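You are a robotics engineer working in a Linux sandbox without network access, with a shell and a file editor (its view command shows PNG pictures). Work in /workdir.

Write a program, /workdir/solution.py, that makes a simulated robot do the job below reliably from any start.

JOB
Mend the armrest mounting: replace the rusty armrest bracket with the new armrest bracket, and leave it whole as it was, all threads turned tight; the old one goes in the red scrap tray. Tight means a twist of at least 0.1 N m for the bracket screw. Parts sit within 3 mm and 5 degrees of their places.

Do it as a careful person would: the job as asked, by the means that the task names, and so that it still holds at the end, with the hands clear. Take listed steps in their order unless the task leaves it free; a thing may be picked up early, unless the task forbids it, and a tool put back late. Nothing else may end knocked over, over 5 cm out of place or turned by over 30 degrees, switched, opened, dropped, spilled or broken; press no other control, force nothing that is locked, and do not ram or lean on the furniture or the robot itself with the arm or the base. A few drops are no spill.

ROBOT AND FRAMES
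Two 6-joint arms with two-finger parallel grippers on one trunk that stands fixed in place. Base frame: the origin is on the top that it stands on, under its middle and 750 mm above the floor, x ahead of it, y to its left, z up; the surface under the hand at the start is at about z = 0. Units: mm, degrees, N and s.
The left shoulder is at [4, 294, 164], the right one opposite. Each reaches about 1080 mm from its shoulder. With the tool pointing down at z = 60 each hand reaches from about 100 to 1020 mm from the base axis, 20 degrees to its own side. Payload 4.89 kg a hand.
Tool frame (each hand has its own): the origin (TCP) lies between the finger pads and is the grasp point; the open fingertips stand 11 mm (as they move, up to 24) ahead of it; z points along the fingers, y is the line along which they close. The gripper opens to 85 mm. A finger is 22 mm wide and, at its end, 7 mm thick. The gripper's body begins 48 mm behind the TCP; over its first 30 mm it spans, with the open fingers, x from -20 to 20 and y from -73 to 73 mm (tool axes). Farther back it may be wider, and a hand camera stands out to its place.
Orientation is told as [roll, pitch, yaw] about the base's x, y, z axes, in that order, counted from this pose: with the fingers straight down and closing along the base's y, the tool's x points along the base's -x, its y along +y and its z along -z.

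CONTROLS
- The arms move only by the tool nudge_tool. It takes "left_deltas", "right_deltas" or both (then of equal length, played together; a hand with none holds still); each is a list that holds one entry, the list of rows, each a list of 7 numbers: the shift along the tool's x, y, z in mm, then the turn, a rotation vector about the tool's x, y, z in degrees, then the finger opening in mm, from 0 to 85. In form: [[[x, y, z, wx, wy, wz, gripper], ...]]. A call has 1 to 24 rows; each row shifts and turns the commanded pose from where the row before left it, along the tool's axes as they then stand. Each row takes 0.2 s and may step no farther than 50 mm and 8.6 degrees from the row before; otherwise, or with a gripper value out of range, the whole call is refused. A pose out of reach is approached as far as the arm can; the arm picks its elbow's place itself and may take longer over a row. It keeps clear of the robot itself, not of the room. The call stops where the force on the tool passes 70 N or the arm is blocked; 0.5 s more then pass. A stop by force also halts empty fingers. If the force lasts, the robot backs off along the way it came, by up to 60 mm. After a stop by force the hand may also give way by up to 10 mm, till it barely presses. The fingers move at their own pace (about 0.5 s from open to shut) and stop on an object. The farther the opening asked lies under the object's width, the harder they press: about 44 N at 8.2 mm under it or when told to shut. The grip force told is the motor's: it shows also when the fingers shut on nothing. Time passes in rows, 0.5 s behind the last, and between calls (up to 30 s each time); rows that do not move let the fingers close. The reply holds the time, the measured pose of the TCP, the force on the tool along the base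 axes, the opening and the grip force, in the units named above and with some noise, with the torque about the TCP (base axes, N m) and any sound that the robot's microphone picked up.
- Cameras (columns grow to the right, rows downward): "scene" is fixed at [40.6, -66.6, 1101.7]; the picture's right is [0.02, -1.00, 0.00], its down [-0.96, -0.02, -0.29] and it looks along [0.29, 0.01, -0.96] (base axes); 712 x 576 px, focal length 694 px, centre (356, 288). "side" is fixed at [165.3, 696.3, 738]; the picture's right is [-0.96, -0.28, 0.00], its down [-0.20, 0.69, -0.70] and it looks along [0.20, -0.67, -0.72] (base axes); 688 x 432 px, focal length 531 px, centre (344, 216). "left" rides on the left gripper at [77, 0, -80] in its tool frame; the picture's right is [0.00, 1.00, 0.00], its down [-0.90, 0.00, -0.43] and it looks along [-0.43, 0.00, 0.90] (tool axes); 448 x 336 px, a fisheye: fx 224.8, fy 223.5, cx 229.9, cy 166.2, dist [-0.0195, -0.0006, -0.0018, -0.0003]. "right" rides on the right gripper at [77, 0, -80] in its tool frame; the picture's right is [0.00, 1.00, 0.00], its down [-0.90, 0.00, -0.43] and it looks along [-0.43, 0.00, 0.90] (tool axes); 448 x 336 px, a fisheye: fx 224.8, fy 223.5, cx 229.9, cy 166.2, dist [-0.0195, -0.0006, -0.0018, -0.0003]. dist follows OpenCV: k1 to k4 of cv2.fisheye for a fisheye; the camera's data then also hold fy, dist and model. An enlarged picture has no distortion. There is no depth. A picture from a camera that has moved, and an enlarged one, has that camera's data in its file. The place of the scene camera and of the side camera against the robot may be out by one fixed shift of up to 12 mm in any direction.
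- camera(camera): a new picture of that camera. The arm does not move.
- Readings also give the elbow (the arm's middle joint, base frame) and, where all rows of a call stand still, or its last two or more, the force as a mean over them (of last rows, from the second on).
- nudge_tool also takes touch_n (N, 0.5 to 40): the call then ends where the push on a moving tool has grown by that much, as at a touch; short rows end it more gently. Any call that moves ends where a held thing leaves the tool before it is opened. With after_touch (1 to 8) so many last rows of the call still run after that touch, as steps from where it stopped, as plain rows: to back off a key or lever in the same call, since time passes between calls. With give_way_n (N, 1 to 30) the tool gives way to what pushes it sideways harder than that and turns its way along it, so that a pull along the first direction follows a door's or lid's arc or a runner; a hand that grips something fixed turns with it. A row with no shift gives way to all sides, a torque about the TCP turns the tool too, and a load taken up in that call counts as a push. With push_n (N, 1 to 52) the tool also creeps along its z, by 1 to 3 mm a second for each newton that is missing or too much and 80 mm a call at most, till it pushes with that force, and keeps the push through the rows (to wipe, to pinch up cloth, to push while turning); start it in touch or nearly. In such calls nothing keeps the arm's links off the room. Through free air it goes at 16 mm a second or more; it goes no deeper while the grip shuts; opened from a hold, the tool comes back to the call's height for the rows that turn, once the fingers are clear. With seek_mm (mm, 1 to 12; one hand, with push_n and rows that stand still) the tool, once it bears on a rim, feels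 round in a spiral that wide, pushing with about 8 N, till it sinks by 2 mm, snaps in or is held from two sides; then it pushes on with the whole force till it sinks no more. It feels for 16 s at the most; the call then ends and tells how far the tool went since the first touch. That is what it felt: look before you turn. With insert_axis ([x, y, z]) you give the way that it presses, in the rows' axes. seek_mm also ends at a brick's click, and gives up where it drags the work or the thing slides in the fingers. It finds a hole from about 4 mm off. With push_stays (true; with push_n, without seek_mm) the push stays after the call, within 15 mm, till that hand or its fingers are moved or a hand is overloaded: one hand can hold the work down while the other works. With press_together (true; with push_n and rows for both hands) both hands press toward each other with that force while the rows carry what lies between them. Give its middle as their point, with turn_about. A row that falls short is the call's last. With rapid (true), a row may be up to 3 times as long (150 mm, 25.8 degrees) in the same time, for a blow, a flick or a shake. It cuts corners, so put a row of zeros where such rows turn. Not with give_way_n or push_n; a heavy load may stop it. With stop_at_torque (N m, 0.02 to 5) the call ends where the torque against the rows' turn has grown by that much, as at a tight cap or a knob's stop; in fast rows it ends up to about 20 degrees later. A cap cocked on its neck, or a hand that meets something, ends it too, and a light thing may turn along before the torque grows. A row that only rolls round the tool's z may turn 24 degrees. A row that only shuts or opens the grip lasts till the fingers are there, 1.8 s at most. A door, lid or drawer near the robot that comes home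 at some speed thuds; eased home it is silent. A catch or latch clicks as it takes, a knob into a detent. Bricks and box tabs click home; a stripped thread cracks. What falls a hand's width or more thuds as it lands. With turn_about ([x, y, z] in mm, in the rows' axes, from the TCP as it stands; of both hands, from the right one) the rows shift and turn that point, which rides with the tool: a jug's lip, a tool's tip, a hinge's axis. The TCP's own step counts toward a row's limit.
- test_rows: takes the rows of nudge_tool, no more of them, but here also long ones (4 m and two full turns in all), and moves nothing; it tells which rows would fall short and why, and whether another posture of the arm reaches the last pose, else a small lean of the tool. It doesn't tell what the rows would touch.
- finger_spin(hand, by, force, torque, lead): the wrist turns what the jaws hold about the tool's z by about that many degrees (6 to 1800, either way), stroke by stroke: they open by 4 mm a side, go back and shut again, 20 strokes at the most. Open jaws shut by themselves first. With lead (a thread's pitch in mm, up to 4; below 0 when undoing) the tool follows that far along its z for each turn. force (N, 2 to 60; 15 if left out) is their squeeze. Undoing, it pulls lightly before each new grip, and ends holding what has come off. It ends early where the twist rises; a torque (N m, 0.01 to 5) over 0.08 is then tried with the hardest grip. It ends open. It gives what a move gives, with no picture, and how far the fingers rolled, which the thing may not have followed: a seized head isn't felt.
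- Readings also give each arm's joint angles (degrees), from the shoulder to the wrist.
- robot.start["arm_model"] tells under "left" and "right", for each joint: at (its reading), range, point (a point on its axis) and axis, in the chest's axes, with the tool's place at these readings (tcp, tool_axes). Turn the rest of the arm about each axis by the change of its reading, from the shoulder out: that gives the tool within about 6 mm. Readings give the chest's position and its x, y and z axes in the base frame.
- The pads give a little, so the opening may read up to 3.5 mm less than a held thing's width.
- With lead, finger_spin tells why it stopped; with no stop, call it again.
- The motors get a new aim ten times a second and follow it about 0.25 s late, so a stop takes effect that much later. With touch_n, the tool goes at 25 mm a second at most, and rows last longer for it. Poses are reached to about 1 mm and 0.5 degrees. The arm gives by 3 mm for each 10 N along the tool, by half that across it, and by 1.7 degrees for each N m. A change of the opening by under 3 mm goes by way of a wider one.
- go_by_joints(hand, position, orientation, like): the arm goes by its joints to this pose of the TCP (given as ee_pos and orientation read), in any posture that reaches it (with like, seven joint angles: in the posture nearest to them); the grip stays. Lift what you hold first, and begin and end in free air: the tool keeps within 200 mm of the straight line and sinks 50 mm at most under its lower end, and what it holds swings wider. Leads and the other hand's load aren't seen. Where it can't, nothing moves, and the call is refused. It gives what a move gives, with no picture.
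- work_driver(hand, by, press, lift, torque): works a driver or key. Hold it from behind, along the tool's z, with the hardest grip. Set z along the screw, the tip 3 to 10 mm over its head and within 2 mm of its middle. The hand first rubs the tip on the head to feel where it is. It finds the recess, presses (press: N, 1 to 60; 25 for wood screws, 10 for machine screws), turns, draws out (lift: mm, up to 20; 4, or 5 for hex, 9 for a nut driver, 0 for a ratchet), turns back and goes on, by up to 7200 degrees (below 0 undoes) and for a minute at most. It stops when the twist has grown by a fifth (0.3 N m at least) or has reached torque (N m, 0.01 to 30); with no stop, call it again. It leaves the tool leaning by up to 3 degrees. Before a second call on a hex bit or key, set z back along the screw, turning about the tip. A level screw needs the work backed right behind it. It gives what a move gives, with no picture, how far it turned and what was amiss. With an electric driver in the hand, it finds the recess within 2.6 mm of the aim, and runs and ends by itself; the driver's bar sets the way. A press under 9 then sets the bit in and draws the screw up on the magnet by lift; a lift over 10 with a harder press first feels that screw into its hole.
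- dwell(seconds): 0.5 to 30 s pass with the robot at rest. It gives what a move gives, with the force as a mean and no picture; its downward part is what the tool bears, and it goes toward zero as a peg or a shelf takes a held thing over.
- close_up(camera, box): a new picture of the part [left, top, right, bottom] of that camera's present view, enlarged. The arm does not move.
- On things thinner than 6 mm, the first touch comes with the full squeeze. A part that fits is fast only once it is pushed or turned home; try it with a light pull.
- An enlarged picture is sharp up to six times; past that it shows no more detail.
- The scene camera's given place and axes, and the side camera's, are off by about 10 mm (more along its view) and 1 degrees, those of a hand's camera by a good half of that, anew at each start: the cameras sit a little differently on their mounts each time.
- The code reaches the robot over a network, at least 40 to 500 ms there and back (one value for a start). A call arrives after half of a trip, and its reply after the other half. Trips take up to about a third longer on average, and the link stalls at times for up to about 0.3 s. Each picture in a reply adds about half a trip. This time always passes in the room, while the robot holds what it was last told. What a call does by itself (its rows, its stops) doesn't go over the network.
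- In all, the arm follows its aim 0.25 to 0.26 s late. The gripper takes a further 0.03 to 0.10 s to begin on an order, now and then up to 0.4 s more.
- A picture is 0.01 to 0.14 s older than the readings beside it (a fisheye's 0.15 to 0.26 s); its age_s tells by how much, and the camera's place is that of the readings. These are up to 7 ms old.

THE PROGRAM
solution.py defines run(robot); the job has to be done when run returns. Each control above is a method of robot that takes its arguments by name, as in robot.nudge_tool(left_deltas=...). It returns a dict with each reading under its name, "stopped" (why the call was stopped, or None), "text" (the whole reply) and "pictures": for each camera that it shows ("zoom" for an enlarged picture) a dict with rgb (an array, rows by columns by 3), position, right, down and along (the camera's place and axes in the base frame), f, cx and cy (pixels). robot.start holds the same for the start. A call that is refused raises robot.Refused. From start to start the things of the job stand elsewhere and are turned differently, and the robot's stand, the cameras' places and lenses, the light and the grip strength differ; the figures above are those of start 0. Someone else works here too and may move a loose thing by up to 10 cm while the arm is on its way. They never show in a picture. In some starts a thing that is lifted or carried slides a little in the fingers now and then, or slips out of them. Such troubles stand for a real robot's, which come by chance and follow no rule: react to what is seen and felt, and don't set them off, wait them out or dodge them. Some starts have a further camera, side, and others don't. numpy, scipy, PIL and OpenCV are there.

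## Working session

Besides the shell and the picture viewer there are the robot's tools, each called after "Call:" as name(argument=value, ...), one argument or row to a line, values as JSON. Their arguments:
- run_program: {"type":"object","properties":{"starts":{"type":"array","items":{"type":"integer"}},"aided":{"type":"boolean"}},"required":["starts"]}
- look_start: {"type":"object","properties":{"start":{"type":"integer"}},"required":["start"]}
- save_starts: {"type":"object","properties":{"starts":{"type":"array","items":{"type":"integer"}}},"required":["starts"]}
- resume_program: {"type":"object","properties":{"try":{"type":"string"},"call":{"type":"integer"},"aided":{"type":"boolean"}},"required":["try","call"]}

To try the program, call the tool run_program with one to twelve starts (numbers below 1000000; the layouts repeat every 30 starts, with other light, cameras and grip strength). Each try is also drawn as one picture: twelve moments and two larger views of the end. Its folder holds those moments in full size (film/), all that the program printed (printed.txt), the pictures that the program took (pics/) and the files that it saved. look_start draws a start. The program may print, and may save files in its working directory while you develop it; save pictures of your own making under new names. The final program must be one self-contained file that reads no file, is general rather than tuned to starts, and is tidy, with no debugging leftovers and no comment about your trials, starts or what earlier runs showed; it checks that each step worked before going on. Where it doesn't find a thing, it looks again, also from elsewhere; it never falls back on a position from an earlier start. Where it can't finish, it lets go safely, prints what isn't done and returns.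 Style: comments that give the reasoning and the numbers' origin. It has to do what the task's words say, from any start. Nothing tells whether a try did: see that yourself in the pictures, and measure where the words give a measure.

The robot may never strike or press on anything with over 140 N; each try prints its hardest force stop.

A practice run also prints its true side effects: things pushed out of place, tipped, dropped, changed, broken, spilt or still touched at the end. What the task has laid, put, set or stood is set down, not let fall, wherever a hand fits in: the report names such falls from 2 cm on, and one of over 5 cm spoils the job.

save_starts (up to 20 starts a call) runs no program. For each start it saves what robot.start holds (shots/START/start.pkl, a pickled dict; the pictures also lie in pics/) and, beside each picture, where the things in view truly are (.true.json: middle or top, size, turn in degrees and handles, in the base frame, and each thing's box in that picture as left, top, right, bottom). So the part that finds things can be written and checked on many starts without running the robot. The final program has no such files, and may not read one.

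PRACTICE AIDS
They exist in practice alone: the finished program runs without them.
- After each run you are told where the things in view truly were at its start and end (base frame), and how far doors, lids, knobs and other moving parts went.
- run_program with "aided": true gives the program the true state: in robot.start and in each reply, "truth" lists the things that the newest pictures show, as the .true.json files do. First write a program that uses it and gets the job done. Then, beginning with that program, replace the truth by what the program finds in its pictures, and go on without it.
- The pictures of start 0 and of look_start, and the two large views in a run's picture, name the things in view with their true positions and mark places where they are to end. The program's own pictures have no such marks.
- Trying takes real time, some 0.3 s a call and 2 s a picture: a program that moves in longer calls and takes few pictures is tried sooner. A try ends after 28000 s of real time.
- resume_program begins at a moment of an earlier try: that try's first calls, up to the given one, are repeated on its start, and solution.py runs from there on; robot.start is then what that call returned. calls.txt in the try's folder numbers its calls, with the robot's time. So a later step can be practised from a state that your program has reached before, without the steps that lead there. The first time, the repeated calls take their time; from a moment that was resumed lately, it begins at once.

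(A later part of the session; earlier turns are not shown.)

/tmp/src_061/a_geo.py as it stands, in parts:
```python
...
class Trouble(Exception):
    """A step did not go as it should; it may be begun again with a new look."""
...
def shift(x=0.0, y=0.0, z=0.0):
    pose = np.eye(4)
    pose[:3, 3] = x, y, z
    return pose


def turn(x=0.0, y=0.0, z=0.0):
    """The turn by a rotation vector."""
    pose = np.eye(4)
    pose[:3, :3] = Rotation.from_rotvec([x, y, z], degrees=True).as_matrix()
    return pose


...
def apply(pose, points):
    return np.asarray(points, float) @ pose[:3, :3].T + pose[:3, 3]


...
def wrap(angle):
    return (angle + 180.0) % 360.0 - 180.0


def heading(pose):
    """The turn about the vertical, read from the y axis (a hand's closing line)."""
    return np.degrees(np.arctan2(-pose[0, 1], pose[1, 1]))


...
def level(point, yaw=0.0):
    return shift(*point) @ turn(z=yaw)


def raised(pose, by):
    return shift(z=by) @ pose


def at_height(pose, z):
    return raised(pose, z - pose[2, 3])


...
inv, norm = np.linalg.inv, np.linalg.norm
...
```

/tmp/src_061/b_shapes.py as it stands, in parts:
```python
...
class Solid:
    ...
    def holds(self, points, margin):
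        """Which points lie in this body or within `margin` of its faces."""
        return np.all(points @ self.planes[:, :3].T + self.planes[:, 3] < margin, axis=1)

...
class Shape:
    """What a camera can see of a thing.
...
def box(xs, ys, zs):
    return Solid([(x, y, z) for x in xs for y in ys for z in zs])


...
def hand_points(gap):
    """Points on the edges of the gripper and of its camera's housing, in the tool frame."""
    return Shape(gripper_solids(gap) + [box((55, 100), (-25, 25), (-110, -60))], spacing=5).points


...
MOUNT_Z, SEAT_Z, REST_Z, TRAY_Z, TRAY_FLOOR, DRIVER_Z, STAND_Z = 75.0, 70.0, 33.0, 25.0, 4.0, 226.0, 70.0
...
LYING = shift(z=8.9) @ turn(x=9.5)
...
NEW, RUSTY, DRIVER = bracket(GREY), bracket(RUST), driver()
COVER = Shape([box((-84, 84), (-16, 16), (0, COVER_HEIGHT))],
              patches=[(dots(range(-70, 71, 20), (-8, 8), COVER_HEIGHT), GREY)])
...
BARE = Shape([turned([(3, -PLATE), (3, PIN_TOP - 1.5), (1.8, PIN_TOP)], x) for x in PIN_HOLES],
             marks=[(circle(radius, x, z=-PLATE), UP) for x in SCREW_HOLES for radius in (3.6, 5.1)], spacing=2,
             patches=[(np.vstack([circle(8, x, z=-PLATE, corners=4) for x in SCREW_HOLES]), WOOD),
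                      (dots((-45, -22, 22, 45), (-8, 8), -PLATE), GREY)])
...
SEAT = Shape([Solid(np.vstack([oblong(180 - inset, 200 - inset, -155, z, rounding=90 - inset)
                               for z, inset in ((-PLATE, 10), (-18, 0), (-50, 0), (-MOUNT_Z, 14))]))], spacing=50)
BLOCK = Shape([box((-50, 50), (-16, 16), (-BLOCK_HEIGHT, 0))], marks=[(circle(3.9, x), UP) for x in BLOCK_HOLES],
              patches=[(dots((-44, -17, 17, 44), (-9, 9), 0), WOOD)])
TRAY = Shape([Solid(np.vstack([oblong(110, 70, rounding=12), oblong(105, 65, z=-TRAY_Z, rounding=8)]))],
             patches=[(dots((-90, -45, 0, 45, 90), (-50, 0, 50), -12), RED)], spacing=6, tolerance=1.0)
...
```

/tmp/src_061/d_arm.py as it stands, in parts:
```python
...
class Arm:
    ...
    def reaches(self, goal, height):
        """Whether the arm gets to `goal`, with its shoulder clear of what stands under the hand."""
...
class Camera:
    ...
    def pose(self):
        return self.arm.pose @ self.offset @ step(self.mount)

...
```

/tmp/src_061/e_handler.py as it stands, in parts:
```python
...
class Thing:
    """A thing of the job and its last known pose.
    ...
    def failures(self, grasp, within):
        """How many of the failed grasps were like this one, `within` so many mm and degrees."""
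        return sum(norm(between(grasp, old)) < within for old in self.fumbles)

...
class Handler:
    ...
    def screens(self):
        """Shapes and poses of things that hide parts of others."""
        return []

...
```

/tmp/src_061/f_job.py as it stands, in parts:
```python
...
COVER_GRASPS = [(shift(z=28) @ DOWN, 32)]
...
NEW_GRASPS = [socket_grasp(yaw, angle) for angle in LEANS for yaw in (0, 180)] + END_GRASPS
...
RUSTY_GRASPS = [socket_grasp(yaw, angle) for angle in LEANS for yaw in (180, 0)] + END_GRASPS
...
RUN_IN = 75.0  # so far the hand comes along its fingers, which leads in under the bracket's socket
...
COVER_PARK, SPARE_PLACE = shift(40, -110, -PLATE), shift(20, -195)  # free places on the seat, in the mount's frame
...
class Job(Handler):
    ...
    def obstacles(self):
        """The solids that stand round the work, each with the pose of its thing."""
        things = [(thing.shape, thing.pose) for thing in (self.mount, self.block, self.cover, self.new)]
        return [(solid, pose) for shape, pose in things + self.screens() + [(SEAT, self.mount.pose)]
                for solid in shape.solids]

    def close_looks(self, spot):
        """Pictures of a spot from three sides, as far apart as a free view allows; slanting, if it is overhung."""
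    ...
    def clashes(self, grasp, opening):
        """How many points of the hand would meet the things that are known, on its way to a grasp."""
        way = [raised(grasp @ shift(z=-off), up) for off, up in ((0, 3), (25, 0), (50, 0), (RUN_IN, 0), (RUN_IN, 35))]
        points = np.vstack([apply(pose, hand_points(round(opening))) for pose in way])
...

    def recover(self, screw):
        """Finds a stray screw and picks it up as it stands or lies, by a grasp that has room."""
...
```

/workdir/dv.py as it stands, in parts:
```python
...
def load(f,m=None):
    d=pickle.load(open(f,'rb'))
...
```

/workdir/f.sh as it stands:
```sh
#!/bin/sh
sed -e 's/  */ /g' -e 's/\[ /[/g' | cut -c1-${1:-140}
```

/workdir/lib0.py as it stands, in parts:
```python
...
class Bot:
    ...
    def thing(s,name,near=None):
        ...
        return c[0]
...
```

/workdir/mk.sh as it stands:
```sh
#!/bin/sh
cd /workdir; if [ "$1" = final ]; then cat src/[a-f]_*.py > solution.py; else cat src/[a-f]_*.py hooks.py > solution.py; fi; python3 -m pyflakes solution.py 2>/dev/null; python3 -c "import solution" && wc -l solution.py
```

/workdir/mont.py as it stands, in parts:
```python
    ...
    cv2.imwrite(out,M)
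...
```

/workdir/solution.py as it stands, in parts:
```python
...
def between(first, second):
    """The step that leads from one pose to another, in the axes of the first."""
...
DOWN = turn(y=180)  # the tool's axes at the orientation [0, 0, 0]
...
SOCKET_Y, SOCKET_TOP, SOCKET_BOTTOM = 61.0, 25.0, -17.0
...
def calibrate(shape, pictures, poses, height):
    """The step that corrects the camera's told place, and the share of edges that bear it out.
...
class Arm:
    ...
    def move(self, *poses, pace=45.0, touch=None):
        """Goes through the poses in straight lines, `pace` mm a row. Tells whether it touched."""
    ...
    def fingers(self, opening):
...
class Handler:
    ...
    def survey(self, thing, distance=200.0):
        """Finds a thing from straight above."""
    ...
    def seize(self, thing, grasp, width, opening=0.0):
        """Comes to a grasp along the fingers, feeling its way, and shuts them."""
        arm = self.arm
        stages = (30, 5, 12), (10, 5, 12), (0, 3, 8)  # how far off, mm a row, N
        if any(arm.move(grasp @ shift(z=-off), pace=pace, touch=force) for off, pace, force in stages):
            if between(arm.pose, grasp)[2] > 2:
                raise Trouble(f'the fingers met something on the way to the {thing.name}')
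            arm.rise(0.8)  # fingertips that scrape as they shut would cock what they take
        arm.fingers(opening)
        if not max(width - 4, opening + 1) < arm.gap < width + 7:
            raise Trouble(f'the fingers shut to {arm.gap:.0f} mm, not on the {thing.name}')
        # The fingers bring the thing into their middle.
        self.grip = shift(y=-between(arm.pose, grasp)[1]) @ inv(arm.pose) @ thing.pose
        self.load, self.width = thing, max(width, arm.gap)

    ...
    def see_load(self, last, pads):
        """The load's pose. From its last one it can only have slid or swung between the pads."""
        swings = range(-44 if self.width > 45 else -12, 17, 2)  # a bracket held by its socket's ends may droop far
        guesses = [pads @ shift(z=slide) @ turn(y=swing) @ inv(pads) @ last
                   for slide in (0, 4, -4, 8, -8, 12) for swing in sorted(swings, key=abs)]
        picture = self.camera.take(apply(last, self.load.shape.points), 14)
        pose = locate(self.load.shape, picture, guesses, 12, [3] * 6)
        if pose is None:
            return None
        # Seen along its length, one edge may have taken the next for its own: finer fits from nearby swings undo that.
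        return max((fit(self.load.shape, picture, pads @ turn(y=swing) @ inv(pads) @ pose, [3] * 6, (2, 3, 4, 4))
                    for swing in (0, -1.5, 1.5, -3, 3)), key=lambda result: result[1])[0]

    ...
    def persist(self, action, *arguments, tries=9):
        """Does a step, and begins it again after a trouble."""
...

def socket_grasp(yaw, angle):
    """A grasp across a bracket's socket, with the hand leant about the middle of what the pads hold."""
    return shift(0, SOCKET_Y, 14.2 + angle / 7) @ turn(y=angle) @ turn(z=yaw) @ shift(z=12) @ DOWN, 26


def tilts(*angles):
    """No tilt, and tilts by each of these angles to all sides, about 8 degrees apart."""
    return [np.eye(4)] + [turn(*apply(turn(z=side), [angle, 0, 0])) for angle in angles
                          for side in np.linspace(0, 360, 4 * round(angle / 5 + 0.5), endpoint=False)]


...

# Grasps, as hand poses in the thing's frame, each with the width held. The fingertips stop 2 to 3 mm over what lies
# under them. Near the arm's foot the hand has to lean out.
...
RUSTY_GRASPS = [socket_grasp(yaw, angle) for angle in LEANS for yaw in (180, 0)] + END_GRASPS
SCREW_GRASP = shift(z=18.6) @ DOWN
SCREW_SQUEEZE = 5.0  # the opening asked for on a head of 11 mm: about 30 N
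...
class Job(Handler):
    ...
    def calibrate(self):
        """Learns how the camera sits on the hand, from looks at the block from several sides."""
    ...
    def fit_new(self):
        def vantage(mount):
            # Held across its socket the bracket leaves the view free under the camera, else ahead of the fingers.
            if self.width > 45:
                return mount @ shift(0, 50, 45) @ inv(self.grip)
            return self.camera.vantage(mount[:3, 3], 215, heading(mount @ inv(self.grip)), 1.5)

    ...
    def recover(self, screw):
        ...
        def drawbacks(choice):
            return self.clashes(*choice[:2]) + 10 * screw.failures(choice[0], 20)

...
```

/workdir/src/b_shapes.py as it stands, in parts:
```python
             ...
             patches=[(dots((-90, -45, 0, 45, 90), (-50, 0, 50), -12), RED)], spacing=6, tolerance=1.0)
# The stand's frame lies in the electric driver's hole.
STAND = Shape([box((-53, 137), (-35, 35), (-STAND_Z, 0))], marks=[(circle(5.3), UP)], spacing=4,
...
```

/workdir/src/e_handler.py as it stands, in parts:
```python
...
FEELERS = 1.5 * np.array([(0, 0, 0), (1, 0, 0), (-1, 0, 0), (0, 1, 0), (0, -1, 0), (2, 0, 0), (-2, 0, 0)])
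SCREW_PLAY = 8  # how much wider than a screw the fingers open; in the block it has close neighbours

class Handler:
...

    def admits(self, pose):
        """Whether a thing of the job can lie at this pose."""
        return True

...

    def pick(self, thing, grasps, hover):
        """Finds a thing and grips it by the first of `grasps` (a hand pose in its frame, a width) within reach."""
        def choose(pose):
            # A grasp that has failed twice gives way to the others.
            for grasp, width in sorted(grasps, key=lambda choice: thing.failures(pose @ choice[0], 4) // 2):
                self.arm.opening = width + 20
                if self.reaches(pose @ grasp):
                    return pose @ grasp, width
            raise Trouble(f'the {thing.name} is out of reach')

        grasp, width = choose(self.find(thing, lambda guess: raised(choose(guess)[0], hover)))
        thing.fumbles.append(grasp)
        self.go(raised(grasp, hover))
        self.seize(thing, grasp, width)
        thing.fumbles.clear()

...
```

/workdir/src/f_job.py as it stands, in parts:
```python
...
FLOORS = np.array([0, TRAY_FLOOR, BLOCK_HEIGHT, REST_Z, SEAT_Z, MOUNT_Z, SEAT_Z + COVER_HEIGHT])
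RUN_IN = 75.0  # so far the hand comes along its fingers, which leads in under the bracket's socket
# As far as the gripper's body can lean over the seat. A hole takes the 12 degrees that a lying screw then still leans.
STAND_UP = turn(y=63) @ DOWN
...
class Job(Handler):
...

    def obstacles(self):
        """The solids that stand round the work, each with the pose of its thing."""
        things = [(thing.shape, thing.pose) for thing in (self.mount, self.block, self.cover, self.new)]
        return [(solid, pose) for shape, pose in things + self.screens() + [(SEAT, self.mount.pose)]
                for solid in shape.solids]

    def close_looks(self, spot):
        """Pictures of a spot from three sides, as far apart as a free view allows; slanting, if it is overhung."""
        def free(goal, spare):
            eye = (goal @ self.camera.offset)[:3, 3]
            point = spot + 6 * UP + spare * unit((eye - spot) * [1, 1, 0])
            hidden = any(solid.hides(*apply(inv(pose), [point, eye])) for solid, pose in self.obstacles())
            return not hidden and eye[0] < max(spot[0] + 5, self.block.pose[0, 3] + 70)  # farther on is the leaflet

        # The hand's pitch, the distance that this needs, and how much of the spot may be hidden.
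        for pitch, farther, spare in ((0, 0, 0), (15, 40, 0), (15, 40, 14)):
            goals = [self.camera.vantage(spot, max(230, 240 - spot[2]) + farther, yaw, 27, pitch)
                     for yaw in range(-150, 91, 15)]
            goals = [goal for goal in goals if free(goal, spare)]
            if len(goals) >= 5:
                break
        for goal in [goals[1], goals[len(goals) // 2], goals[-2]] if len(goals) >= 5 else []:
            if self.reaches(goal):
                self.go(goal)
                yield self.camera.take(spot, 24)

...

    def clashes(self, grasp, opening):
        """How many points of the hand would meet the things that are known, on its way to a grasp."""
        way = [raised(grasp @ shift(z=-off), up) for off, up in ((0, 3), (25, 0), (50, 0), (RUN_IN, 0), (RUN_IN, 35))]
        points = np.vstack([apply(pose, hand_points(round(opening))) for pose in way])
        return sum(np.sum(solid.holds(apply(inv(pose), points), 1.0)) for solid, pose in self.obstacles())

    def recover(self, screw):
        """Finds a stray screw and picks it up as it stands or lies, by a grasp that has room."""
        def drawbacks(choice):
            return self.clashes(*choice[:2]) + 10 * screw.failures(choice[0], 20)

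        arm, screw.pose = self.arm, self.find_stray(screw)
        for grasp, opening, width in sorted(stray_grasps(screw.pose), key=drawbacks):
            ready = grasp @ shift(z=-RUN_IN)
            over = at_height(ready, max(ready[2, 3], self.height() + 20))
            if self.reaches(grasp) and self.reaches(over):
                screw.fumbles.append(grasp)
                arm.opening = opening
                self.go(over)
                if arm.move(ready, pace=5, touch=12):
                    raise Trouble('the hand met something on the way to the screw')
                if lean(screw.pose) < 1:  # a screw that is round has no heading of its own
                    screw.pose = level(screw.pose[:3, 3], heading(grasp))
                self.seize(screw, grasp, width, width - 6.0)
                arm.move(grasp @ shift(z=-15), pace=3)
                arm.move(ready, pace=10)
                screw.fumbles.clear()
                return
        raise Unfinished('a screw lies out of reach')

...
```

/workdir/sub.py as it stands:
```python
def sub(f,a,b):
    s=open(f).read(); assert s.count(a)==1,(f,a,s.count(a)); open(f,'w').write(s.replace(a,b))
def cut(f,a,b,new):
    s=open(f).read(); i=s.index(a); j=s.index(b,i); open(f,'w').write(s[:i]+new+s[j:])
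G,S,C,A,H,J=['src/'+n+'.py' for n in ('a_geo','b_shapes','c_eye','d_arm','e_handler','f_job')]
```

```bash
cd /workdir && cat > /tmp/e.py <<'EOF'
from sub import *
sub(S, '''# The stand's frame lies''', '''RIM = Shape([box(xs, ys, (-TRAY_Z, 0)) for s in (-1, 1)
             for xs, ys in (((-110, 110), (64 * s, 70 * s)), ((104 * s, 110 * s), (-70, 70)))], spacing=50)
# The stand's frame lies''')
sub(H, '''SCREW_PLAY = 8  #''', '''RUN_IN = 75.0  # so far the hand may come along its fingers, which leads in under the bracket's socket
SCREW_PLAY = 8  #''')
sub(J, '''RUN_IN = 75.0  # so far the hand comes along its fingers, which leads in under the bracket's socket
''', '')
cut(J, '''    def clashes(self, grasp, opening):''', '''    def recover(self''', '')
cut(J, '''    def obstacles(self):''', '''    def close_looks(self''', '')
sub(J, '''    def admits(self, pose):
''', '''    def obstacles(self):
        things = [(thing.shape, thing.pose) for thing in (self.mount, self.block, self.cover, self.new, self.rusty)]
        things += self.screens() + [(SEAT, self.mount.pose), (RIM, self.tray.pose)]
        return [(solid, pose) for shape, pose in things if pose is not None for solid in shape.solids]

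    def admits(self, pose):
''')
sub(H, '''    def admits(self, pose):
''', '''    def obstacles(self):
        """The solids that stand round the work, each with the pose of its thing."""
        return []

    def admits(self, pose):
''')
cut(H, '''    def pick(self, thing, grasps, hover):''', '''        grasp, width = choose(self.find''', '''    def clashes(self, grasp, opening):
        """How many points of the hand would meet the things that are known, on its way to a grasp."""
        way = [raised(grasp @ shift(z=-off), up) for off, up in ((0, 3), (25, 0), (50, 0), (RUN_IN, 0), (RUN_IN, 35))]
        points = np.vstack([apply(pose, hand_points(round(opening))) for pose in way])
        return sum(np.sum(solid.holds(apply(inv(pose), points), 1.0)) for solid, pose in self.obstacles())

    def pick(self, thing, grasps, hover):
        """Finds a thing and grips it by the first of `grasps` (a hand pose in its frame, a width) that will do."""
        def opening(grasp, width):
            return width + (10 if self.clashes(grasp, width + 20) else 20)

        def drawbacks(choice):
            """A grasp gives way to others if it has no room, or if it or one from the same side has failed twice."""
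            grasp, cramped = choice[0], self.clashes(choice[0], opening(*choice)) > 0
            return 2 * cramped + thing.failures(grasp, 45) // 2, thing.failures(grasp, 4) // 2

        def choose(pose):
            for grasp, width in sorted(((pose @ grasp, width) for grasp, width in grasps), key=drawbacks):
                self.arm.opening = opening(grasp, width)
                if self.reaches(grasp):
                    return grasp, width
            raise Trouble(f'the {thing.name} is out of reach')

''')
EOF
PYTHONPATH=. python3 /tmp/e.py && cat > t62.py <<'EOF'
from dv import *
import time
L=pickle.load(open('layouts.pkl','rb'))
print(L[27])
class Fake(Job):
    def __init__(s): pass
def mk(l):
    j=Fake(); 
    for n,sh in (('mount',BARE),('block',BLOCK),('cover',COVER),('new',NEW),('rusty',RUSTY),('tray',TRAY)): setattr(j,n,Thing(n,sh,[0]))
    j.homes={}
    return j
for k,l in sorted(L.items()):
    j=mk(l); c=l['armrest bracket']; t=l['red scrap tray']; r=l['rusty armrest bracket']
    if not c or not t or not r: print(k,'?'); continue
    j.new.pose=level(c[:3],c[3]+90)@shift(0,-25,-4); j.tray.pose=level([t[0],t[1],25],t[3]+90)
    ty=wrap(heading(j.tray.pose)); j.tray.pose=j.tray.pose@turn(z=180*(abs(ty)>90))
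    j.mount.pose=level(r[:3],r[3]+90)@shift(0,-25,-4)
    j.rusty.pose=at_height(shift(8)@j.tray.pose@turn(z=180)@shift(y=-25),4)@LYING
    t0=time.process_time()
    a=[int(j.clashes(j.new.pose@g,w+20)) for g,w in NEW_GRASPS]; dt=time.process_time()-t0
    j.rusty.pose=j.mount.pose; j.cover.pose=j.mount.pose@COVER_PARK
    b=[int(j.clashes(j.mount.pose@g,w+20)) for g,w in RUSTY_GRASPS]
    cc=[int(j.clashes(p@g,w+20)) for g,w in COVER_GRASPS for p in (j.mount.pose,j.cover.pose)]
    print(k,j.new.pose[:2,3].round(),a,b,cc,round(dt,2))
EOF
python3 t62.py | ./f.sh 200
```

```text
{'armrest bracket': (233.0, 224.0, 37.0, -91.0), 'screw cover': (355.0, 5.0, 84.0, -90.0), 'rusty armrest bracket': (355.0, 30.0, 79.0, -90.0), 'typist seat': (355.0, -150.0, 43.0, -90.0), 'seat leafl
0 [298. 65.] [0, 0, 0, 0, 0, 0, 0, 0, 0, 0, 0, 0, 0, 0, 0] [0, 0, 0, 0, 0, 0, 0, 0, 0, 0, 0, 0, 0, 0, 0] [0, 0] 0.07
1 [253. 181.] [0, 0, 0, 0, 0, 0, 0, 0, 0, 0, 0, 0, 0, 0, 0] [0, 0, 0, 0, 0, 0, 0, 0, 0, 0, 0, 0, 0, 0, 0] [0, 0] 0.05
2 [234. 177.] [0, 0, 0, 0, 0, 0, 0, 0, 0, 0, 0, 0, 0, 0, 0] [0, 0, 0, 0, 0, 0, 0, 0, 0, 0, 0, 0, 0, 0, 0] [0, 0] 0.05
3 ?
4 [326. 153.] [0, 0, 0, 0, 0, 0, 0, 0, 0, 0, 0, 0, 0, 0, 0] [0, 0, 0, 0, 0, 0, 0, 0, 0, 0, 0, 0, 0, 0, 0] [0, 0] 0.05
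5 [239. 24.] [0, 0, 0, 0, 0, 0, 0, 0, 0, 0, 0, 0, 0, 0, 0] [0, 0, 0, 0, 0, 0, 0, 0, 0, 0, 0, 0, 0, 0, 0] [0, 0] 0.05
6 [225. 130.] [0, 0, 0, 0, 0, 0, 0, 0, 0, 0, 0, 0, 0, 0, 0] [0, 0, 0, 0, 0, 0, 0, 0, 0, 0, 0, 0, 0, 0, 0] [0, 0] 0.05
7 [265. 184.] [0, 0, 0, 0, 0, 0, 0, 0, 0, 0, 0, 0, 0, 0, 0] [0, 0, 0, 0, 0, 0, 0, 0, 0, 0, 0, 0, 0, 0, 0] [0, 0] 0.05
8 ?
9 [205. 167.] [0, 0, 0, 0, 0, 0, 0, 0, 0, 0, 0, 0, 0, 0, 0] [0, 0, 0, 0, 0, 0, 0, 0, 0, 0, 0, 0, 0, 0, 0] [0, 0] 0.05
10 [248. 72.] [0, 0, 0, 0, 0, 0, 0, 0, 0, 0, 0, 0, 0, 0, 0] [0, 0, 0, 0, 0, 0, 0, 0, 0, 0, 0, 0, 0, 0, 0] [0, 0] 0.05
11 ?
12 [253. 180.] [0, 0, 0, 0, 0, 0, 0, 0, 0, 0, 0, 0, 0, 0, 0] [0, 0, 0, 0, 0, 0, 0, 0, 0, 0, 0, 0, 0, 0, 0] [0, 0] 0.05
13 [178. 50.] [0, 0, 0, 0, 0, 0, 0, 0, 0, 0, 0, 0, 0, 0, 0] [0, 0, 0, 0, 0, 0, 0, 0, 0, 0, 0, 0, 0, 0, 0] [0, 0] 0.05
14 [173. 98.] [0, 0, 0, 0, 0, 0, 0, 0, 0, 0, 0, 0, 0, 0, 0] [0, 0, 0, 0, 0, 0, 0, 0, 0, 0, 0, 0, 0, 0, 0] [0, 0] 0.05
15 [184. 189.] [0, 0, 0, 0, 0, 0, 0, 0, 0, 0, 0, 0, 0, 0, 0] [0, 0, 0, 0, 0, 0, 0, 0, 0, 0, 0, 0, 0, 0, 0] [0, 0] 0.05
16 [155. 197.] [0, 0, 0, 0, 0, 0, 0, 0, 0, 0, 0, 0, 0, 0, 0] [0, 0, 0, 0, 0, 0, 0, 0, 0, 0, 0, 0, 0, 0, 0] [0, 0] 0.05
17 [298. 76.] [0, 0, 0, 0, 0, 0, 0, 0, 0, 0, 0, 0, 0, 0, 0] [0, 0, 0, 0, 0, 0, 0, 0, 0, 0, 0, 0, 0, 0, 0] [0, 0] 0.05
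18 [305. 72.] [0, 0, 0, 0, 0, 0, 0, 0, 0, 0, 0, 0, 0, 0, 0] [0, 0, 0, 0, 0, 0, 0, 0, 0, 0, 0, 0, 0, 0, 0] [0, 0] 0.05
19 [240. 76.] [0, 0, 0, 0, 0, 0, 0, 0, 0, 0, 0, 0, 0, 0, 0] [0, 0, 0, 0, 0, 0, 0, 0, 0, 0, 0, 0, 0, 0, 0] [0, 0] 0.05
20 [296. 121.] [0, 0, 0, 0, 0, 0, 0, 0, 0, 0, 0, 0, 0, 0, 0] [0, 0, 0, 0, 0, 0, 0, 0, 0, 0, 0, 0, 0, 0, 0] [0, 0] 0.05
21 [227. 175.] [0, 0, 0, 0, 0, 0, 0, 0, 0, 0, 0, 0, 0, 0, 0] [0, 0, 0, 0, 0, 0, 0, 0, 0, 0, 0, 0, 0, 0, 0] [0, 0] 0.05
22 [336. 142.] [0, 0, 0, 0, 0, 0, 0, 0, 0, 0, 0, 0, 0, 0, 0] [0, 0, 0, 0, 0, 0, 0, 0, 0, 0, 0, 0, 0, 0, 0] [0, 0] 0.05
23 [282. 95.] [0, 0, 0, 0, 0, 0, 0, 0, 0, 0, 0, 0, 0, 0, 0] [0, 0, 0, 0, 0, 0, 0, 0, 0, 0, 0, 0, 0, 0, 0] [0, 0] 0.05
24 [200. 152.] [0, 0, 0, 0, 0, 0, 0, 0, 0, 0, 0, 0, 0, 0, 0] [0, 0, 0, 0, 0, 0, 0, 0, 0, 0, 0, 0, 0, 0, 0] [0, 0] 0.05
25 ?
26 ?
27 [233. 199.] [0, 0, 0, 0, 0, 0, 0, 0, 0, 0, 0, 0, 0, 0, 0] [0, 0, 0, 0, 0, 0, 0, 0, 0, 0, 0, 0, 0, 0, 0] [0, 0] 0.05
28 [321. 58.] [0, 0, 0, 0, 0, 0, 0, 0, 0, 0, 0, 0, 0, 0, 0] [0, 0, 0, 0, 0, 0, 0, 0, 0, 0, 0, 0, 0, 0, 0] [0, 0] 0.05
29 [292. 141.] [0, 0, 0, 0, 0, 0, 0, 0, 0, 0, 0, 0, 0, 0, 0] [0, 0, 0, 0, 0, 0, 0, 0, 0, 0, 0, 0, 0, 0, 0] [0, 0] 0.05
```

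```bash
cd /workdir && cat > /tmp/res417.py <<'EOF'

def _run(robot):
    job = Job(robot); arm = job.arm; arm.opening = 60
    arm.move(at_height(arm.aim, 420))
    job.block.pose = level([415, 190, 12], -90); job.calibrate()
    job.mount.shape = BARE; job.mount.pose = level([355, 5, 75]); job.homes = {}
    job.cover.pose = job.mount.pose @ COVER_PARK
    job.tray.pose = level([254, 370, 25]); job.survey(job.tray, 340)
    job.rusty.pose = level([264, 380, 4], 180) @ LYING; job.survey(job.rusty, 340)
    job.new.pose = level([248, 237, 33])
    try: job.persist(job.fit_new); print('done: new')
    except Unfinished as e: print('stopped', e)
EOF
./mk.sh && cat /tmp/res417.py >> solution.py
```

```text
1834 solution.py
```

Call:
resume_program(
  try="062_start417",
  call=257,
  aided=true,
)

```text
start 417: the program ran to its end; ended at 572 s after 170 calls; force stops 0; side effects: ts bracket l is still touched; picture: runs/063_start417/film.png
truly, at the start (base frame, mm): armrest bracket middle [233.0, 224.0, 37.0], turned -91.0 degrees; armrest bracket middle [355.0, -330.0, 79.0], turned 90.0 degrees; screw cover middle [355.0, 5.0, 84.0], turned -90.0 degrees; screw cover middle [355.0, -305.0, 84.0], turned -90.0 degrees; rusty armrest bracket middle [355.0, 30.0, 79.0], turned -90.0 degrees; scrap top [256.0, 392.0, 4.0], turned -91.0 degrees; seat leaflet middle [573.0, 389.0, 133.0], turned -91.0 degrees; screw block middle [415.0, 190.0, 6.0], turned -90.0 degrees; typist seat middle [355.0, -150.0, 43.0], turned -90.0 degrees
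truly, at the end (base frame, mm): armrest bracket middle [359.0, 57.0, 81.0], turned -91.0 degrees; armrest bracket middle [355.0, -330.0, 79.0], turned 90.0 degrees; bracket screw middle [415.0, 225.0, 12.0], turned -41.0 degrees; bracket screw middle [415.0, 191.0, 12.0], turned -166.0 degrees; screw cover middle [397.0, -103.0, 79.0], turned -90.0 degrees; screw cover middle [355.0, -305.0, 84.0], turned -90.0 degrees; rusty armrest bracket middle [264.0, 396.0, 21.0], turned 90.0 degrees; scrap top [256.0, 399.0, 4.0], turned -90.0 degrees; screw block middle [415.0, 190.0, 6.0], turned -90.0 degrees; bracket rest middle [233.0, 224.0, 14.0], turned -91.0 degrees; typist seat middle [355.0, -150.0, 43.0], turned -90.0 degrees; red scrap tray middle [256.0, 399.0, 13.0], turned -90.0 degrees; seat leaflet middle [573.0, 389.0, 133.0], turned -91.0 degrees
truly, parts that move: way bar (green end pushed in: it drives in; red: o slides from -5 (shut) to 5 (open) mm: -5 at the start, -5 to -5 on the way, -5 at the end; electric cross screwdriver shaft turns from 0 (shut) to 360 (open) degrees: 0 at the start, 0 to 16467 on the way, 16467 at the end
trouble: the fingers met something on the way to the new bracket   [t 436, call 49]
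trouble: the fingers met something on the way to the new bracket   [t 447, call 63]
trouble: the fingers met something on the way to the new bracket   [t 464, call 78]
trouble: the fingers met something on the way to the new bracket   [t 475, call 90]
trouble: the new bracket stopped 20.3 mm short of its place   [t 529, call 137]
trouble: the new bracket does not show in the fingers as it should   [t 538, call 144]
trouble: the new bracket does not show in the fingers as it should   [t 547, call 151]
trouble: the new bracket does not show in the fingers as it should   [t 557, call 158]
trouble: the new bracket does not show in the fingers as it should   [t 566, call 165]
stopped the new bracket does not show in the fingers as it should   [t 572, call 168]
```

```bash
cd /workdir && cat runs/063_start417/dev.txt | ./f.sh 170 | tail -50; cat pv.py
```

```text
 p001 BLOCK OK [413.5 192.3 15.2] -90.1 [0.63, 0.79] [1.0] err [-1.5 2.3 3.2] tilt 0/0
 p002 BLOCK OK [413.2 192.1 15.3] -90.1 [0.44, 0.79] [1.0] err [-1.8 2.1 3.3] tilt 0/0
 p003 BLOCK OK [415.5 192.7 15. ] -90.0 [0.47, 0.75] [1.0] err [0.5 2.7 3. ] tilt 0/0
 p004 BLOCK OK [415.5 191.3 16. ] -89.9 [0.53, 0.78] [1.0] err [0.5 1.3 4. ] tilt 0/0
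 p005 BLOCK OK [412.3 191.8 14.2] -90.1 [0.77, 0.83] [1.0] err [-2.7 1.8 2.2] tilt 0/0
 p006 BLOCK OK [413.1 189.3 15.9] -90.2 [0.45, 0.79] [1.0] err [-1.9 -0.7 3.9] tilt 0/0
 p007 BLOCK OK [413.8 192.1 15.2] -90.0 [0.78, 0.78] [1.0] err [-1.2 2.1 3.2] tilt 0/0
 p008 BLOCK OK [413.5 192. 15.6] -90.0 [0.47, 0.83] [1.0] err [-1.5 2. 3.6] tilt 0/0
 calib [-1.3 0.5 3.7 0.2 0.1 -0.3] [414.6 191. 12. ] 0.77
 p009 TRAY OK [255.8 387.8 25. ] 1.3 [0.61, 0.64] [0.6] err [-0.2 -11.2 -0.5] tilt 0/0
 p010 RUSTY NONE [264. 380. 12.9] 180.0 [0.32, 0.4] [1.0, 1.0] err [0. -39. -0.] tilt 9/9
 p012 RUSTY OK [263.5 419.5 12.9] -178.9 [0.95, 0.95] [1.0, 1.0] err [-0. 0.5 -0.3] tilt 9/9
 p013 RUSTY OK [263.6 419.4 12.8] -178.9 [0.91, 0.91] [1.0, 1.0] err [0. 0.5 0. ] tilt 9/10
 p014 NEW OK [249.8 249.9 30. ] 0.4 [0.21, 0.9] [1.0, 1.0] err [-0.4 0.2 -0.7] tilt 11/11
 touch t 436.4 [254.0, 316.3, 53.0] [10.8, -10.0, 178.6] F [-0.4, 0.8, 1.3] T [0.02, -0.03, -0.02] gap 36.0 
trouble: the fingers met something on the way to the new bracket [t 436, call 49]
 p015 NEW OK [250. 249.8 29.9] 0.3 [0.89, 0.9] [1.0, 1.0] err [-0.1 0.1 -0.6] tilt 11/10
 touch t 446.7 [253.9, 315.6, 52.7] [10.2, -10.0, 178.5] F [-0.3, 0.2, 1.6] T [0.01, -0.01, 0.02] gap 36.0 
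trouble: the fingers met something on the way to the new bracket [t 447, call 63]
 p016 NEW OK [249.9 250.6 30.4] 0.4 [0.83, 0.85] [0.9, 1.0] err [-0.3 0.9 -0.3] tilt 11/11
 touch t 463.9 [253.6, 317.7, 52.6] [-11.4, 14.7, -2.4] F [-0.5, 1.5, 0.4] T [0.04, 0.01, 0.01] gap 36.3 
trouble: the fingers met something on the way to the new bracket [t 464, call 78]
 p017 NEW OK [249. 250.7 30.7] 0.6 [0.82, 0.82] [1.0, 1.0] err [-1.2 1. -0.1] tilt 11/11
 touch t 474.9 [252.7, 317.1, 50.2] [-11.2, 14.8, -2.2] F [-0.2, 0.6, -0.3] T [0.01, -0.01, 0.02] gap 36.2 
trouble: the fingers met something on the way to the new bracket [t 475, call 90]
 p018 NEW OK [249.2 249.7 30.4] 0.1 [0.76, 0.8] [1.0, 1.0] err [-0.9 -0. -0.1] tilt 11/10
 grip t 490.4 [249.1, 312.8, 35.0] [-0.5, -14.4, 90.4] F [-0.4, -1.2, 1.2] T [0.05, -0.02, 0.01] gap 47.7 
 p019 BARE OK [354.2 5.7 75. ] 0.1 [0.79, 0.79] [1.0, 1.0] err [-0.5 0.7 0. ] tilt 0/0
 p020 NEW OK [348.8 11.8 71.4] 0.4 [0.3, 0.51] [1.0, 0.5] err [-2.4 -27.4 27.4] tilt 74/33
 touch t 507.1 [357.8, 78.0, 104.0] [-0.7, 8.2, 89.9] F [-0.6, -0.4, -2.9] T [0.06, -0.13, 0.01] gap 47.7 
 touch t 510.6 [359.4, 77.5, 104.0] [-0.7, 8.2, 89.9] F [-0.6, -0.4, -2.3] T [0.07, -0.12, 0.0] gap 47.7 
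 touch t 513.9 [355.7, 78.1, 104.1] [-0.7, 8.2, 89.9] F [-0.6, -0.3, -3.9] T [0.05, -0.1, -0.02] gap 47.7 
 touch t 517.3 [356.7, 79.6, 104.1] [-0.7, 8.2, 89.9] F [0.5, 0.0, -3.4] T [0.09, -0.1, 0.04] gap 47.7 
 touch t 520.9 [356.3, 76.0, 105.0] [-0.7, 8.2, 89.9] F [-0.3, -0.8, -2.9] T [0.05, -0.11, -0.01] gap 47.7 
 touch t 524.7 [360.4, 78.0, 105.0] [-0.7, 8.2, 89.9] F [-0.8, 0.6, -2.4] T [0.06, -0.13, 0.0] gap 47.7 
 touch t 528.5 [354.5, 78.4, 105.1] [-0.7, 8.3, 89.9] F [0.2, -0.4, -4.3] T [0.12, 0.0, -0.01] gap 47.7 
trouble: the new bracket stopped 20.3 mm short of its place [t 529, call 137]
 p021 BARE OK [354.5 5.7 75. ] 0.2 [0.77, 0.77] [1.0, 1.0] err [-0.1 0.7 0. ] tilt 0/0
 p022 NEW NONE [352.9 6.6 102.4] 0.2 [0.42, 0.42] [1.0, 1.0] err [-3.2 -26.4 54.4] tilt 72/0
trouble: the new bracket does not show in the fingers as it should [t 538, call 144]
 p023 BARE OK [354.7 5.5 75. ] 0.3 [0.76, 0.77] [1.0, 1.0] err [0.4 0.5 0. ] tilt 0/0
 p024 NEW NONE [353.7 5. 101.3] 0.1 [0.44, 0.44] [1.0, 1.0] err [-3.4 -27. 54.3] tilt 73/0
trouble: the new bracket does not show in the fingers as it should [t 547, call 151]
 p025 BARE OK [354.3 5.6 75. ] 0.2 [0.74, 0.74] [1.0, 1.0] err [-0.2 0.6 0. ] tilt 0/0
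 p026 NEW NONE [355.3 4.5 104. ] 0.2 [0.39, 0.42] [1.0, 1.0] err [-2.8 -27.5 55. ] tilt 73/0
trouble: the new bracket does not show in the fingers as it should [t 557, call 158]
 p027 BARE OK [354.6 5.2 75. ] 0.2 [0.77, 0.77] [1.0, 1.0] err [0.2 0.2 0. ] tilt 0/0
 p028 NEW NONE [355.8 3.4 103.2] 0.3 [0.23, 0.49] [1.0, 1.0] err [-3.4 -27.6 55.2] tilt 73/0
trouble: the new bracket does not show in the fingers as it should [t 566, call 165]
stopped the new bracket does not show in the fingers as it should [t 572, call 168]
"""pv.py run:n run:n ... : draws logged fits (n with a trailing r: raw)"""
import sys
from dv import *
def show(items,cols=5,size=270,out='v/a.png'):
    ims=[]
    for item in items:
        if ':' in item: r,item=item.split(':'); a,b=r.split('_'); run=f'runs/{a}_start{b}'; LOG=pickle.load(open(run+'/log.pkl','rb'))
        raw=item.endswith('r'); n=int(item.rstrip('r'))
        p=load(f'{run}/p{n:03d}.pkl'); it=[]
        for l in LOG:
            if l['n']==n and not raw:
                for T,nm in l['screens']:
                    if nm: p.behind(globals()[nm[0]],T)
                it.append((globals()[l['shape']],l['pose'] if l['pose'] is not None else l['guesses'][0]))
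        ims.append(draw(p,it,size/max(p.rgb.shape)))
    mont(ims,out,cols,1,items)
if __name__=='__main__': show(sys.argv[1:])
```

```bash
cd /workdir && grep -E "grip t.* gap 4[5-9]" runs/05[6-9]_*/dev.txt runs/060_*/dev.txt | ./f.sh 150; echo; for r in 058_start308 060_start332 060_start346 057_start306; do grep -A3 -E "grip t.* gap 2[5-7]" runs/$r/dev.txt | grep -E "grip|NEW|RUSTY" | ./f.sh 150; done
```

```text
 grip t 306.2 [353.7, 16.4, 100.7] [0.3, 0.4, -179.5] F [-1.0, 0.8, -0.3] T [-0.21, -0.11, -0.08] gap 25.9 
 p051 RUSTY OK [368.4 390.8 259.7] 175.9 [0.84, 0.84] [1.0, 1.0] err [-0.5 -0.1 -0.4] tilt 1/1
 p052 RUSTY OK [289.2 361.5 58.6] 176.7 [0.81, 0.81] [1.0, 1.0] err [-0.1 -0.5 0.7] tilt 0/1
 grip t 350.6 [210.3, 143.4, 60.1] [0.4, 0.1, -7.8] F [-2.2, 1.6, 0.7] T [-0.03, -0.15, 0.0] gap 25.8 
 p057 NEW OK [353.7 -46.3 103.4] -0.1 [0.74, 0.74] [1.0, 1.0] err [-0.3 -1.3 0.5] tilt 0/0
 grip t 372.9 [404.0, 66.0, 101.4] [0.1, 0.1, -179.7] F [1.6, -0.5, -0.6] T [0.03, 0.19, -0.01] gap 26.1 
 p049 RUSTY OK [430.8 450.3 257. ] 178.5 [0.86, 0.86] [1.0, 1.0] err [-0.8 -0.7 0.1] tilt 0/0
 p050 RUSTY OK [351.7 416.6 57.8] 178.6 [0.92, 0.92] [1.0, 1.0] err [-0.8 -0.4 -0.2] tilt 0/0
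 grip t 429.8 [197.7, 225.9, 59.5] [0.2, 0.3, 35.6] F [-0.1, 1.2, 0.0] T [-0.11, 0.15, 0.04] gap 25.9 
 p055 NEW OK [402.4 3. 101.6] -0.1 [0.86, 0.87] [1.0, 1.0] err [-0.5 -1. -0. ] tilt 1/1
 grip t 378.1 [353.6, 66.6, 101.6] [0.2, 0.1, -179.9] F [-0.4, 0.4, 0.1] T [0.08, -0.12, 0.02] gap 25.9 
 p049 RUSTY OK [341.8 435.1 259.8] 171.2 [0.92, 0.92] [1.0, 1.0] err [-0. 0.4 -0.2] tilt 0/0
 p050 RUSTY OK [261.9 413. 62.2] 171.3 [0.96, 0.96] [1.0, 1.0] err [-0.4 0.2 0.1] tilt 8/8
 grip t 469.9 [156.7, 258.3, 61.8] [0.0, -25.2, -175.6] F [0.8, 0.0, 1.2] T [0.16, 0.09, -0.03] gap 26.1 
 p056 NEW OK [353.2 7.8 104.9] -0.5 [0.94, 0.94] [1.0, 1.0] err [-0.6 0.8 -0. ] tilt 1/0
 grip t 309.7 [404.9, 15.3, 100.6] [0.0, 0.2, -179.7] F [1.3, -0.8, 0.5] T [0.05, 0.27, 0.09] gap 26.1 
 p049 RUSTY OK [411.9 382.4 258.7] 174.1 [0.88, 0.88] [1.0, 1.0] err [0.3 0.6 -0.3] tilt 1/1
 p050 RUSTY OK [331.9 358.4 62.1] 174.0 [0.9, 0.9] [1.0, 1.0] err [-0.1 -0.5 -0.1] tilt 8/8
 grip t 355.2 [239.2, 188.8, 59.9] [0.1, -0.3, -12.4] F [-1.4, 0.8, 2.2] T [0.09, 0.0, -0.01] gap 26.0 
 p054 NEW NONE [269.7 89.8 33. ] -10.5 [0.26, 0.33] [0.0, 0.0] err [31.2 -83.6 7. ] tilt 12/0
 grip t 386.9 [251.1, 235.8, 44.5] [-11.7, -0.5, -12.3] F [0.4, 0.9, 0.4] T [-0.09, 0.19, 0.05] gap 25.9 
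 p059 NEW OK [405.7 -43.5 98.9] 0.5 [0.75, 0.89] [1.0, 1.0] err [0.5 -0.5 -0. ] tilt 1/0
```

```bash
cd /workdir && cat > /tmp/e.py <<'EOF'
from sub import *
cut(H, '''    def clashes(self, grasp, opening):''', '''        grasp, width = choose(self.find''', '''    def clashes(self, thing, grasp, opening):
        """How many points of the hand would meet other things that are known, on its way to a grasp."""
        way = [raised(grasp @ shift(z=-off), up) for off, up in ((0, 3), (25, 0), (50, 0), (RUN_IN, 0), (RUN_IN, 35))]
        points = np.vstack([apply(pose, hand_points(round(opening))) for pose in way])
        return sum(np.sum(solid.holds(apply(inv(pose), points), 1.0)) for solid, pose in self.obstacles(thing))

    def pick(self, thing, grasps, hover):
        """Finds a thing and grips it by the first of `grasps` that is within reach and has the fewest drawbacks."""
        def drawbacks(choice):
            """No room, and failures with the pads on the same faces; then, that this very grasp has failed twice."""
            grasp, opening, _ = choice
            alike = sum(abs(between(grasp, old)[1]) < 5 for old in thing.fumbles)
            return (self.clashes(thing, grasp, opening) > 0) + alike, thing.failures(grasp, 4) // 2

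        def choose(pose):
            for grasp, opening, width in sorted(((pose @ grasp, *sizes) for grasp, *sizes in grasps), key=drawbacks):
                self.arm.opening = opening
                if self.reaches(grasp):
                    return grasp, width
            raise Trouble(f'the {thing.name} is out of reach')

''')
sub(H, '''    def obstacles(self):
        """The solids that stand round the work, each with the pose of its thing."""''', '''    def obstacles(self, but=None):
        """The solids of all things but this one, each with the pose of its thing."""''')
cut(J, '''    def obstacles(self):''', '''    def admits(self''', '''    def obstacles(self, but=None):
        things = self.mount, self.block, self.cover, self.new, self.rusty
        bodies = [(thing.shape, thing.pose) for thing in things if thing is not but and thing.pose is not None]
        bodies += self.screens() + [(SEAT, self.mount.pose), (RIM, self.tray.pose)]
        return [(solid, pose) for shape, pose in bodies for solid in shape.solids]

''')
sub(J, 'self.clashes(*choice[:2])', 'self.clashes(screw, *choice[:2])')
cut(J, '''def socket_grasp(yaw, angle):''', '''def tilts(''', '''def socket_grasps(yaws):
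    """Grasps at a bracket's socket, with the hand leant about the middle of what the pads hold.

    The socket is 40 mm from the centre of mass, so the fingers close along that lever and the pads' faces bear it.
    They go round the socket or, where there is no room beside it, round its inner wall.
    """
    return [(shift(0, y, 14.2 + angle / 7) @ turn(y=angle) @ turn(z=yaw) @ shift(z=12) @ DOWN, opening, width)
            for y, opening, width in ((SOCKET_Y, 46, 26), (SOCKET_Y - 11.5, 11, 3)) for angle in LEANS for yaw in yaws]


''')
cut(J, '''# Grasps, as hand poses in the thing's frame''', '''SCREW_GRASP =''', '''# Grasps, as hand poses in the thing's frame, each with its opening and the width that it holds. The fingertips stop
# 2 to 3 mm over what lies under them. Near the arm's foot the hand has to lean out.
LEANS = (0, 10, 15, 20, 25)
COVER_GRASPS = [(shift(z=28) @ DOWN, 52, 32)]
DRIVER_GRASPS = [(shift(z=-19) @ DOWN @ turn(y=angle), 62, 42) for angle in LEANS]
NEW_GRASPS = socket_grasps((0, 180))
RUSTY_GRASPS = socket_grasps((180, 0))  # it is turned round on its way to the tray, so the hand begins turned
''')
sub(J, '''            # Held across its socket the bracket leaves the view free under the camera, else ahead of the fingers.
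            if self.width > 45:
                return mount @ shift(0, 50, 45) @ inv(self.grip)
''', '''            # The plate hangs beside the fingers, and leaves the view free under the camera.
''')
sub(H, '''        swings = range(-44 if self.width > 45 else -12, 17, 2)  # a bracket held by its socket's ends may droop far
        guesses = [pads @ shift(z=slide) @ turn(y=swing) @ inv(pads) @ last
                   for slide in (0, 4, -4, 8, -8, 12) for swing in sorted(swings, key=abs)]''', '''        guesses = [pads @ shift(z=slide) @ turn(y=swing) @ inv(pads) @ last
                   for slide in (0, 4, -4, 8, -8, 12) for swing in sorted(range(-12, 17, 2), key=abs)]''')
sub(H, '''        arm = self.arm
        stages = (30, 5, 12)''', '''        arm, self.width = self.arm, width
        stages = (30, 5, 12)''')
EOF
PYTHONPATH=. python3 /tmp/e.py && sed -i 's/level(\[254, 370, 25\])/level([256, 399, 25])/; s/level(\[264, 380, 4\], 180)/level([264, 419, 4], 180)/' /tmp/res417.py && ./mk.sh && cat /tmp/res417.py >> solution.py; awk 'length>120' src/*.py
```

```text
1831 solution.py
```

Call:
resume_program(
  try="062_start417",
  call=257,
  aided=true,
)

```text
start 417: the program ran to its end; ended at 506 s after 98 calls; force stops 0; side effects: none; picture: runs/064_start417/film.png
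truly, at the start (base frame, mm): armrest bracket middle [233.0, 224.0, 37.0], turned -91.0 degrees; armrest bracket middle [355.0, -330.0, 79.0], turned 90.0 degrees; screw cover middle [355.0, 5.0, 84.0], turned -90.0 degrees; screw cover middle [355.0, -305.0, 84.0], turned -90.0 degrees; rusty armrest bracket middle [355.0, 30.0, 79.0], turned -90.0 degrees; scrap top [256.0, 392.0, 4.0], turned -91.0 degrees; seat leaflet middle [573.0, 389.0, 133.0], turned -91.0 degrees; screw block middle [415.0, 190.0, 6.0], turned -90.0 degrees; typist seat middle [355.0, -150.0, 43.0], turned -90.0 degrees
truly, at the end (base frame, mm): armrest bracket middle [355.0, 31.0, 79.0], turned -90.0 degrees; armrest bracket middle [355.0, -329.0, 79.0], turned 90.0 degrees; bracket screw middle [415.0, 225.0, 12.0], turned -41.0 degrees; bracket screw middle [415.0, 191.0, 12.0], turned -166.0 degrees; bracket screw middle [415.0, 156.0, 12.0], turned 81.0 degrees; screw cover middle [396.0, -102.0, 79.0], turned -90.0 degrees; screw cover middle [355.0, -304.0, 84.0], turned -90.0 degrees; rusty armrest bracket middle [264.0, 395.0, 21.0], turned 91.0 degrees; scrap top [256.0, 399.0, 4.0], turned -89.0 degrees; typist seat middle [355.0, -149.0, 43.0], turned -90.0 degrees; screw block middle [415.0, 190.0, 6.0], turned -90.0 degrees; bracket rest middle [233.0, 224.0, 14.0], turned -91.0 degrees; seat leaflet middle [573.0, 389.0, 133.0], turned -91.0 degrees; red scrap tray middle [256.0, 399.0, 13.0], turned -89.0 degrees
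truly, parts that move: way bar (green end pushed in: it drives in; red: o slides from -5 (shut) to 5 (open) mm: -5 at the start, -5 to -5 on the way, -5 at the end; electric cross screwdriver shaft turns from 0 (shut) to 360 (open) degrees: 16467 at the start, 16467 to 16467 on the way, 16467 at the end
NOTE the left upper arm leant on something, up to 10 N   [t 439, call 50]
trouble: the new bracket stopped 16.8 mm short of its place   [t 478, call 78]
```

```bash
cd /workdir && cat runs/064_start417/dev.txt | ./f.sh 170 | tail -n +10
```

```text
 p009 TRAY OK [256. 400.2 25. ] 1.1 [0.94, 0.94] [0.4] err [-0. 1.2 -0.5] tilt 0/0
 p010 RUSTY OK [263.4 419.6 12.4] -179.0 [0.91, 0.91] [1.0, 1.0] err [-0.2 0.7 -0.3] tilt 9/10
 p011 NEW OK [249.7 249.6 29.9] 0.3 [0.19, 0.9] [1.0, 1.0] err [-0.4 -0.1 -0.7] tilt 11/11
 grip t 428.4 [251.5, 303.5, 48.1] [10.5, -10.0, 178.4] F [-0.2, 0.5, 0.7] T [0.01, 0.12, -0.01] gap 2.9 
NOTE the left upper arm leant on something, up to 10 N [t 439, call 50]
 p012 BARE OK [354.4 6.3 75. ] 0.3 [0.96, 0.96] [1.0, 1.0] err [0.1 1.3 0. ] tilt 0/0
 p013 NEW OK [359.9 5.9 101.1] 0.3 [0.5, 0.85] [1.0, 1.0] err [-0.2 -0.1 -0.5] tilt 15/15
 touch t 454.6 [359.7, 55.4, 122.7] [-0.6, -24.8, -179.9] F [0.2, -0.9, -2.6] T [-0.01, -0.03, 0.04] gap 2.9 
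 touch t 458.1 [362.0, 54.8, 123.4] [-0.9, -24.9, -179.9] F [-1.5, -1.2, -3.0] T [0.05, 0.03, -0.02] gap 2.9 
 touch t 463.6 [359.8, 54.6, 117.0] [-0.8, -24.3, -179.6] F [1.6, -2.8, -4.5] T [0.06, -0.09, 0.09] gap 2.9 
 touch t 467.0 [359.2, 55.6, 119.3] [-0.3, -24.6, -179.8] F [1.4, -2.1, -4.9] T [0.07, -0.07, 0.13] gap 2.7 
 touch t 470.1 [360.5, 54.4, 119.3] [-0.4, -24.7, -179.9] F [0.5, 0.2, -4.4] T [0.14, -0.04, 0.01] gap 2.9 
 touch t 473.3 [361.9, 54.9, 122.0] [-0.1, -25.3, 179.4] F [-2.7, 0.0, -3.9] T [0.1, 0.05, -0.04] gap 2.6 
 touch t 476.8 [357.2, 55.7, 123.9] [-0.1, -24.7, 180.0] F [0.9, 0.1, -1.2] T [-0.03, 0.03, 0.04] gap 2.5 
trouble: the new bracket stopped 16.8 mm short of its place [t 478, call 78]
 p014 BARE OK [354. 6.7 75. ] 0.3 [0.93, 0.93] [1.0, 1.0] err [-0.2 0.7 0. ] tilt 0/0
 p015 NEW OK [355.2 10.8 101.6] -0.5 [0.9, 0.9] [1.0, 1.0] err [-0.6 -0.3 -0.6] tilt 1/2
 touch t 495.5 [360.6, 56.4, 107.8] [1.4, -24.7, 180.0] F [0.2, -1.1, -3.2] T [0.12, -0.04, 0.0] gap 2.8 
 release: off [0.7 -0.4 0.2 -0.2 0.2 0.1]
 p016 NEW OK [354.5 7.6 75.4] 0.2 [0.93, 0.93] [1.0, 1.0] err [-0.7 1.6 0.2] tilt 0/1
done: new [t 506, call 96]
```

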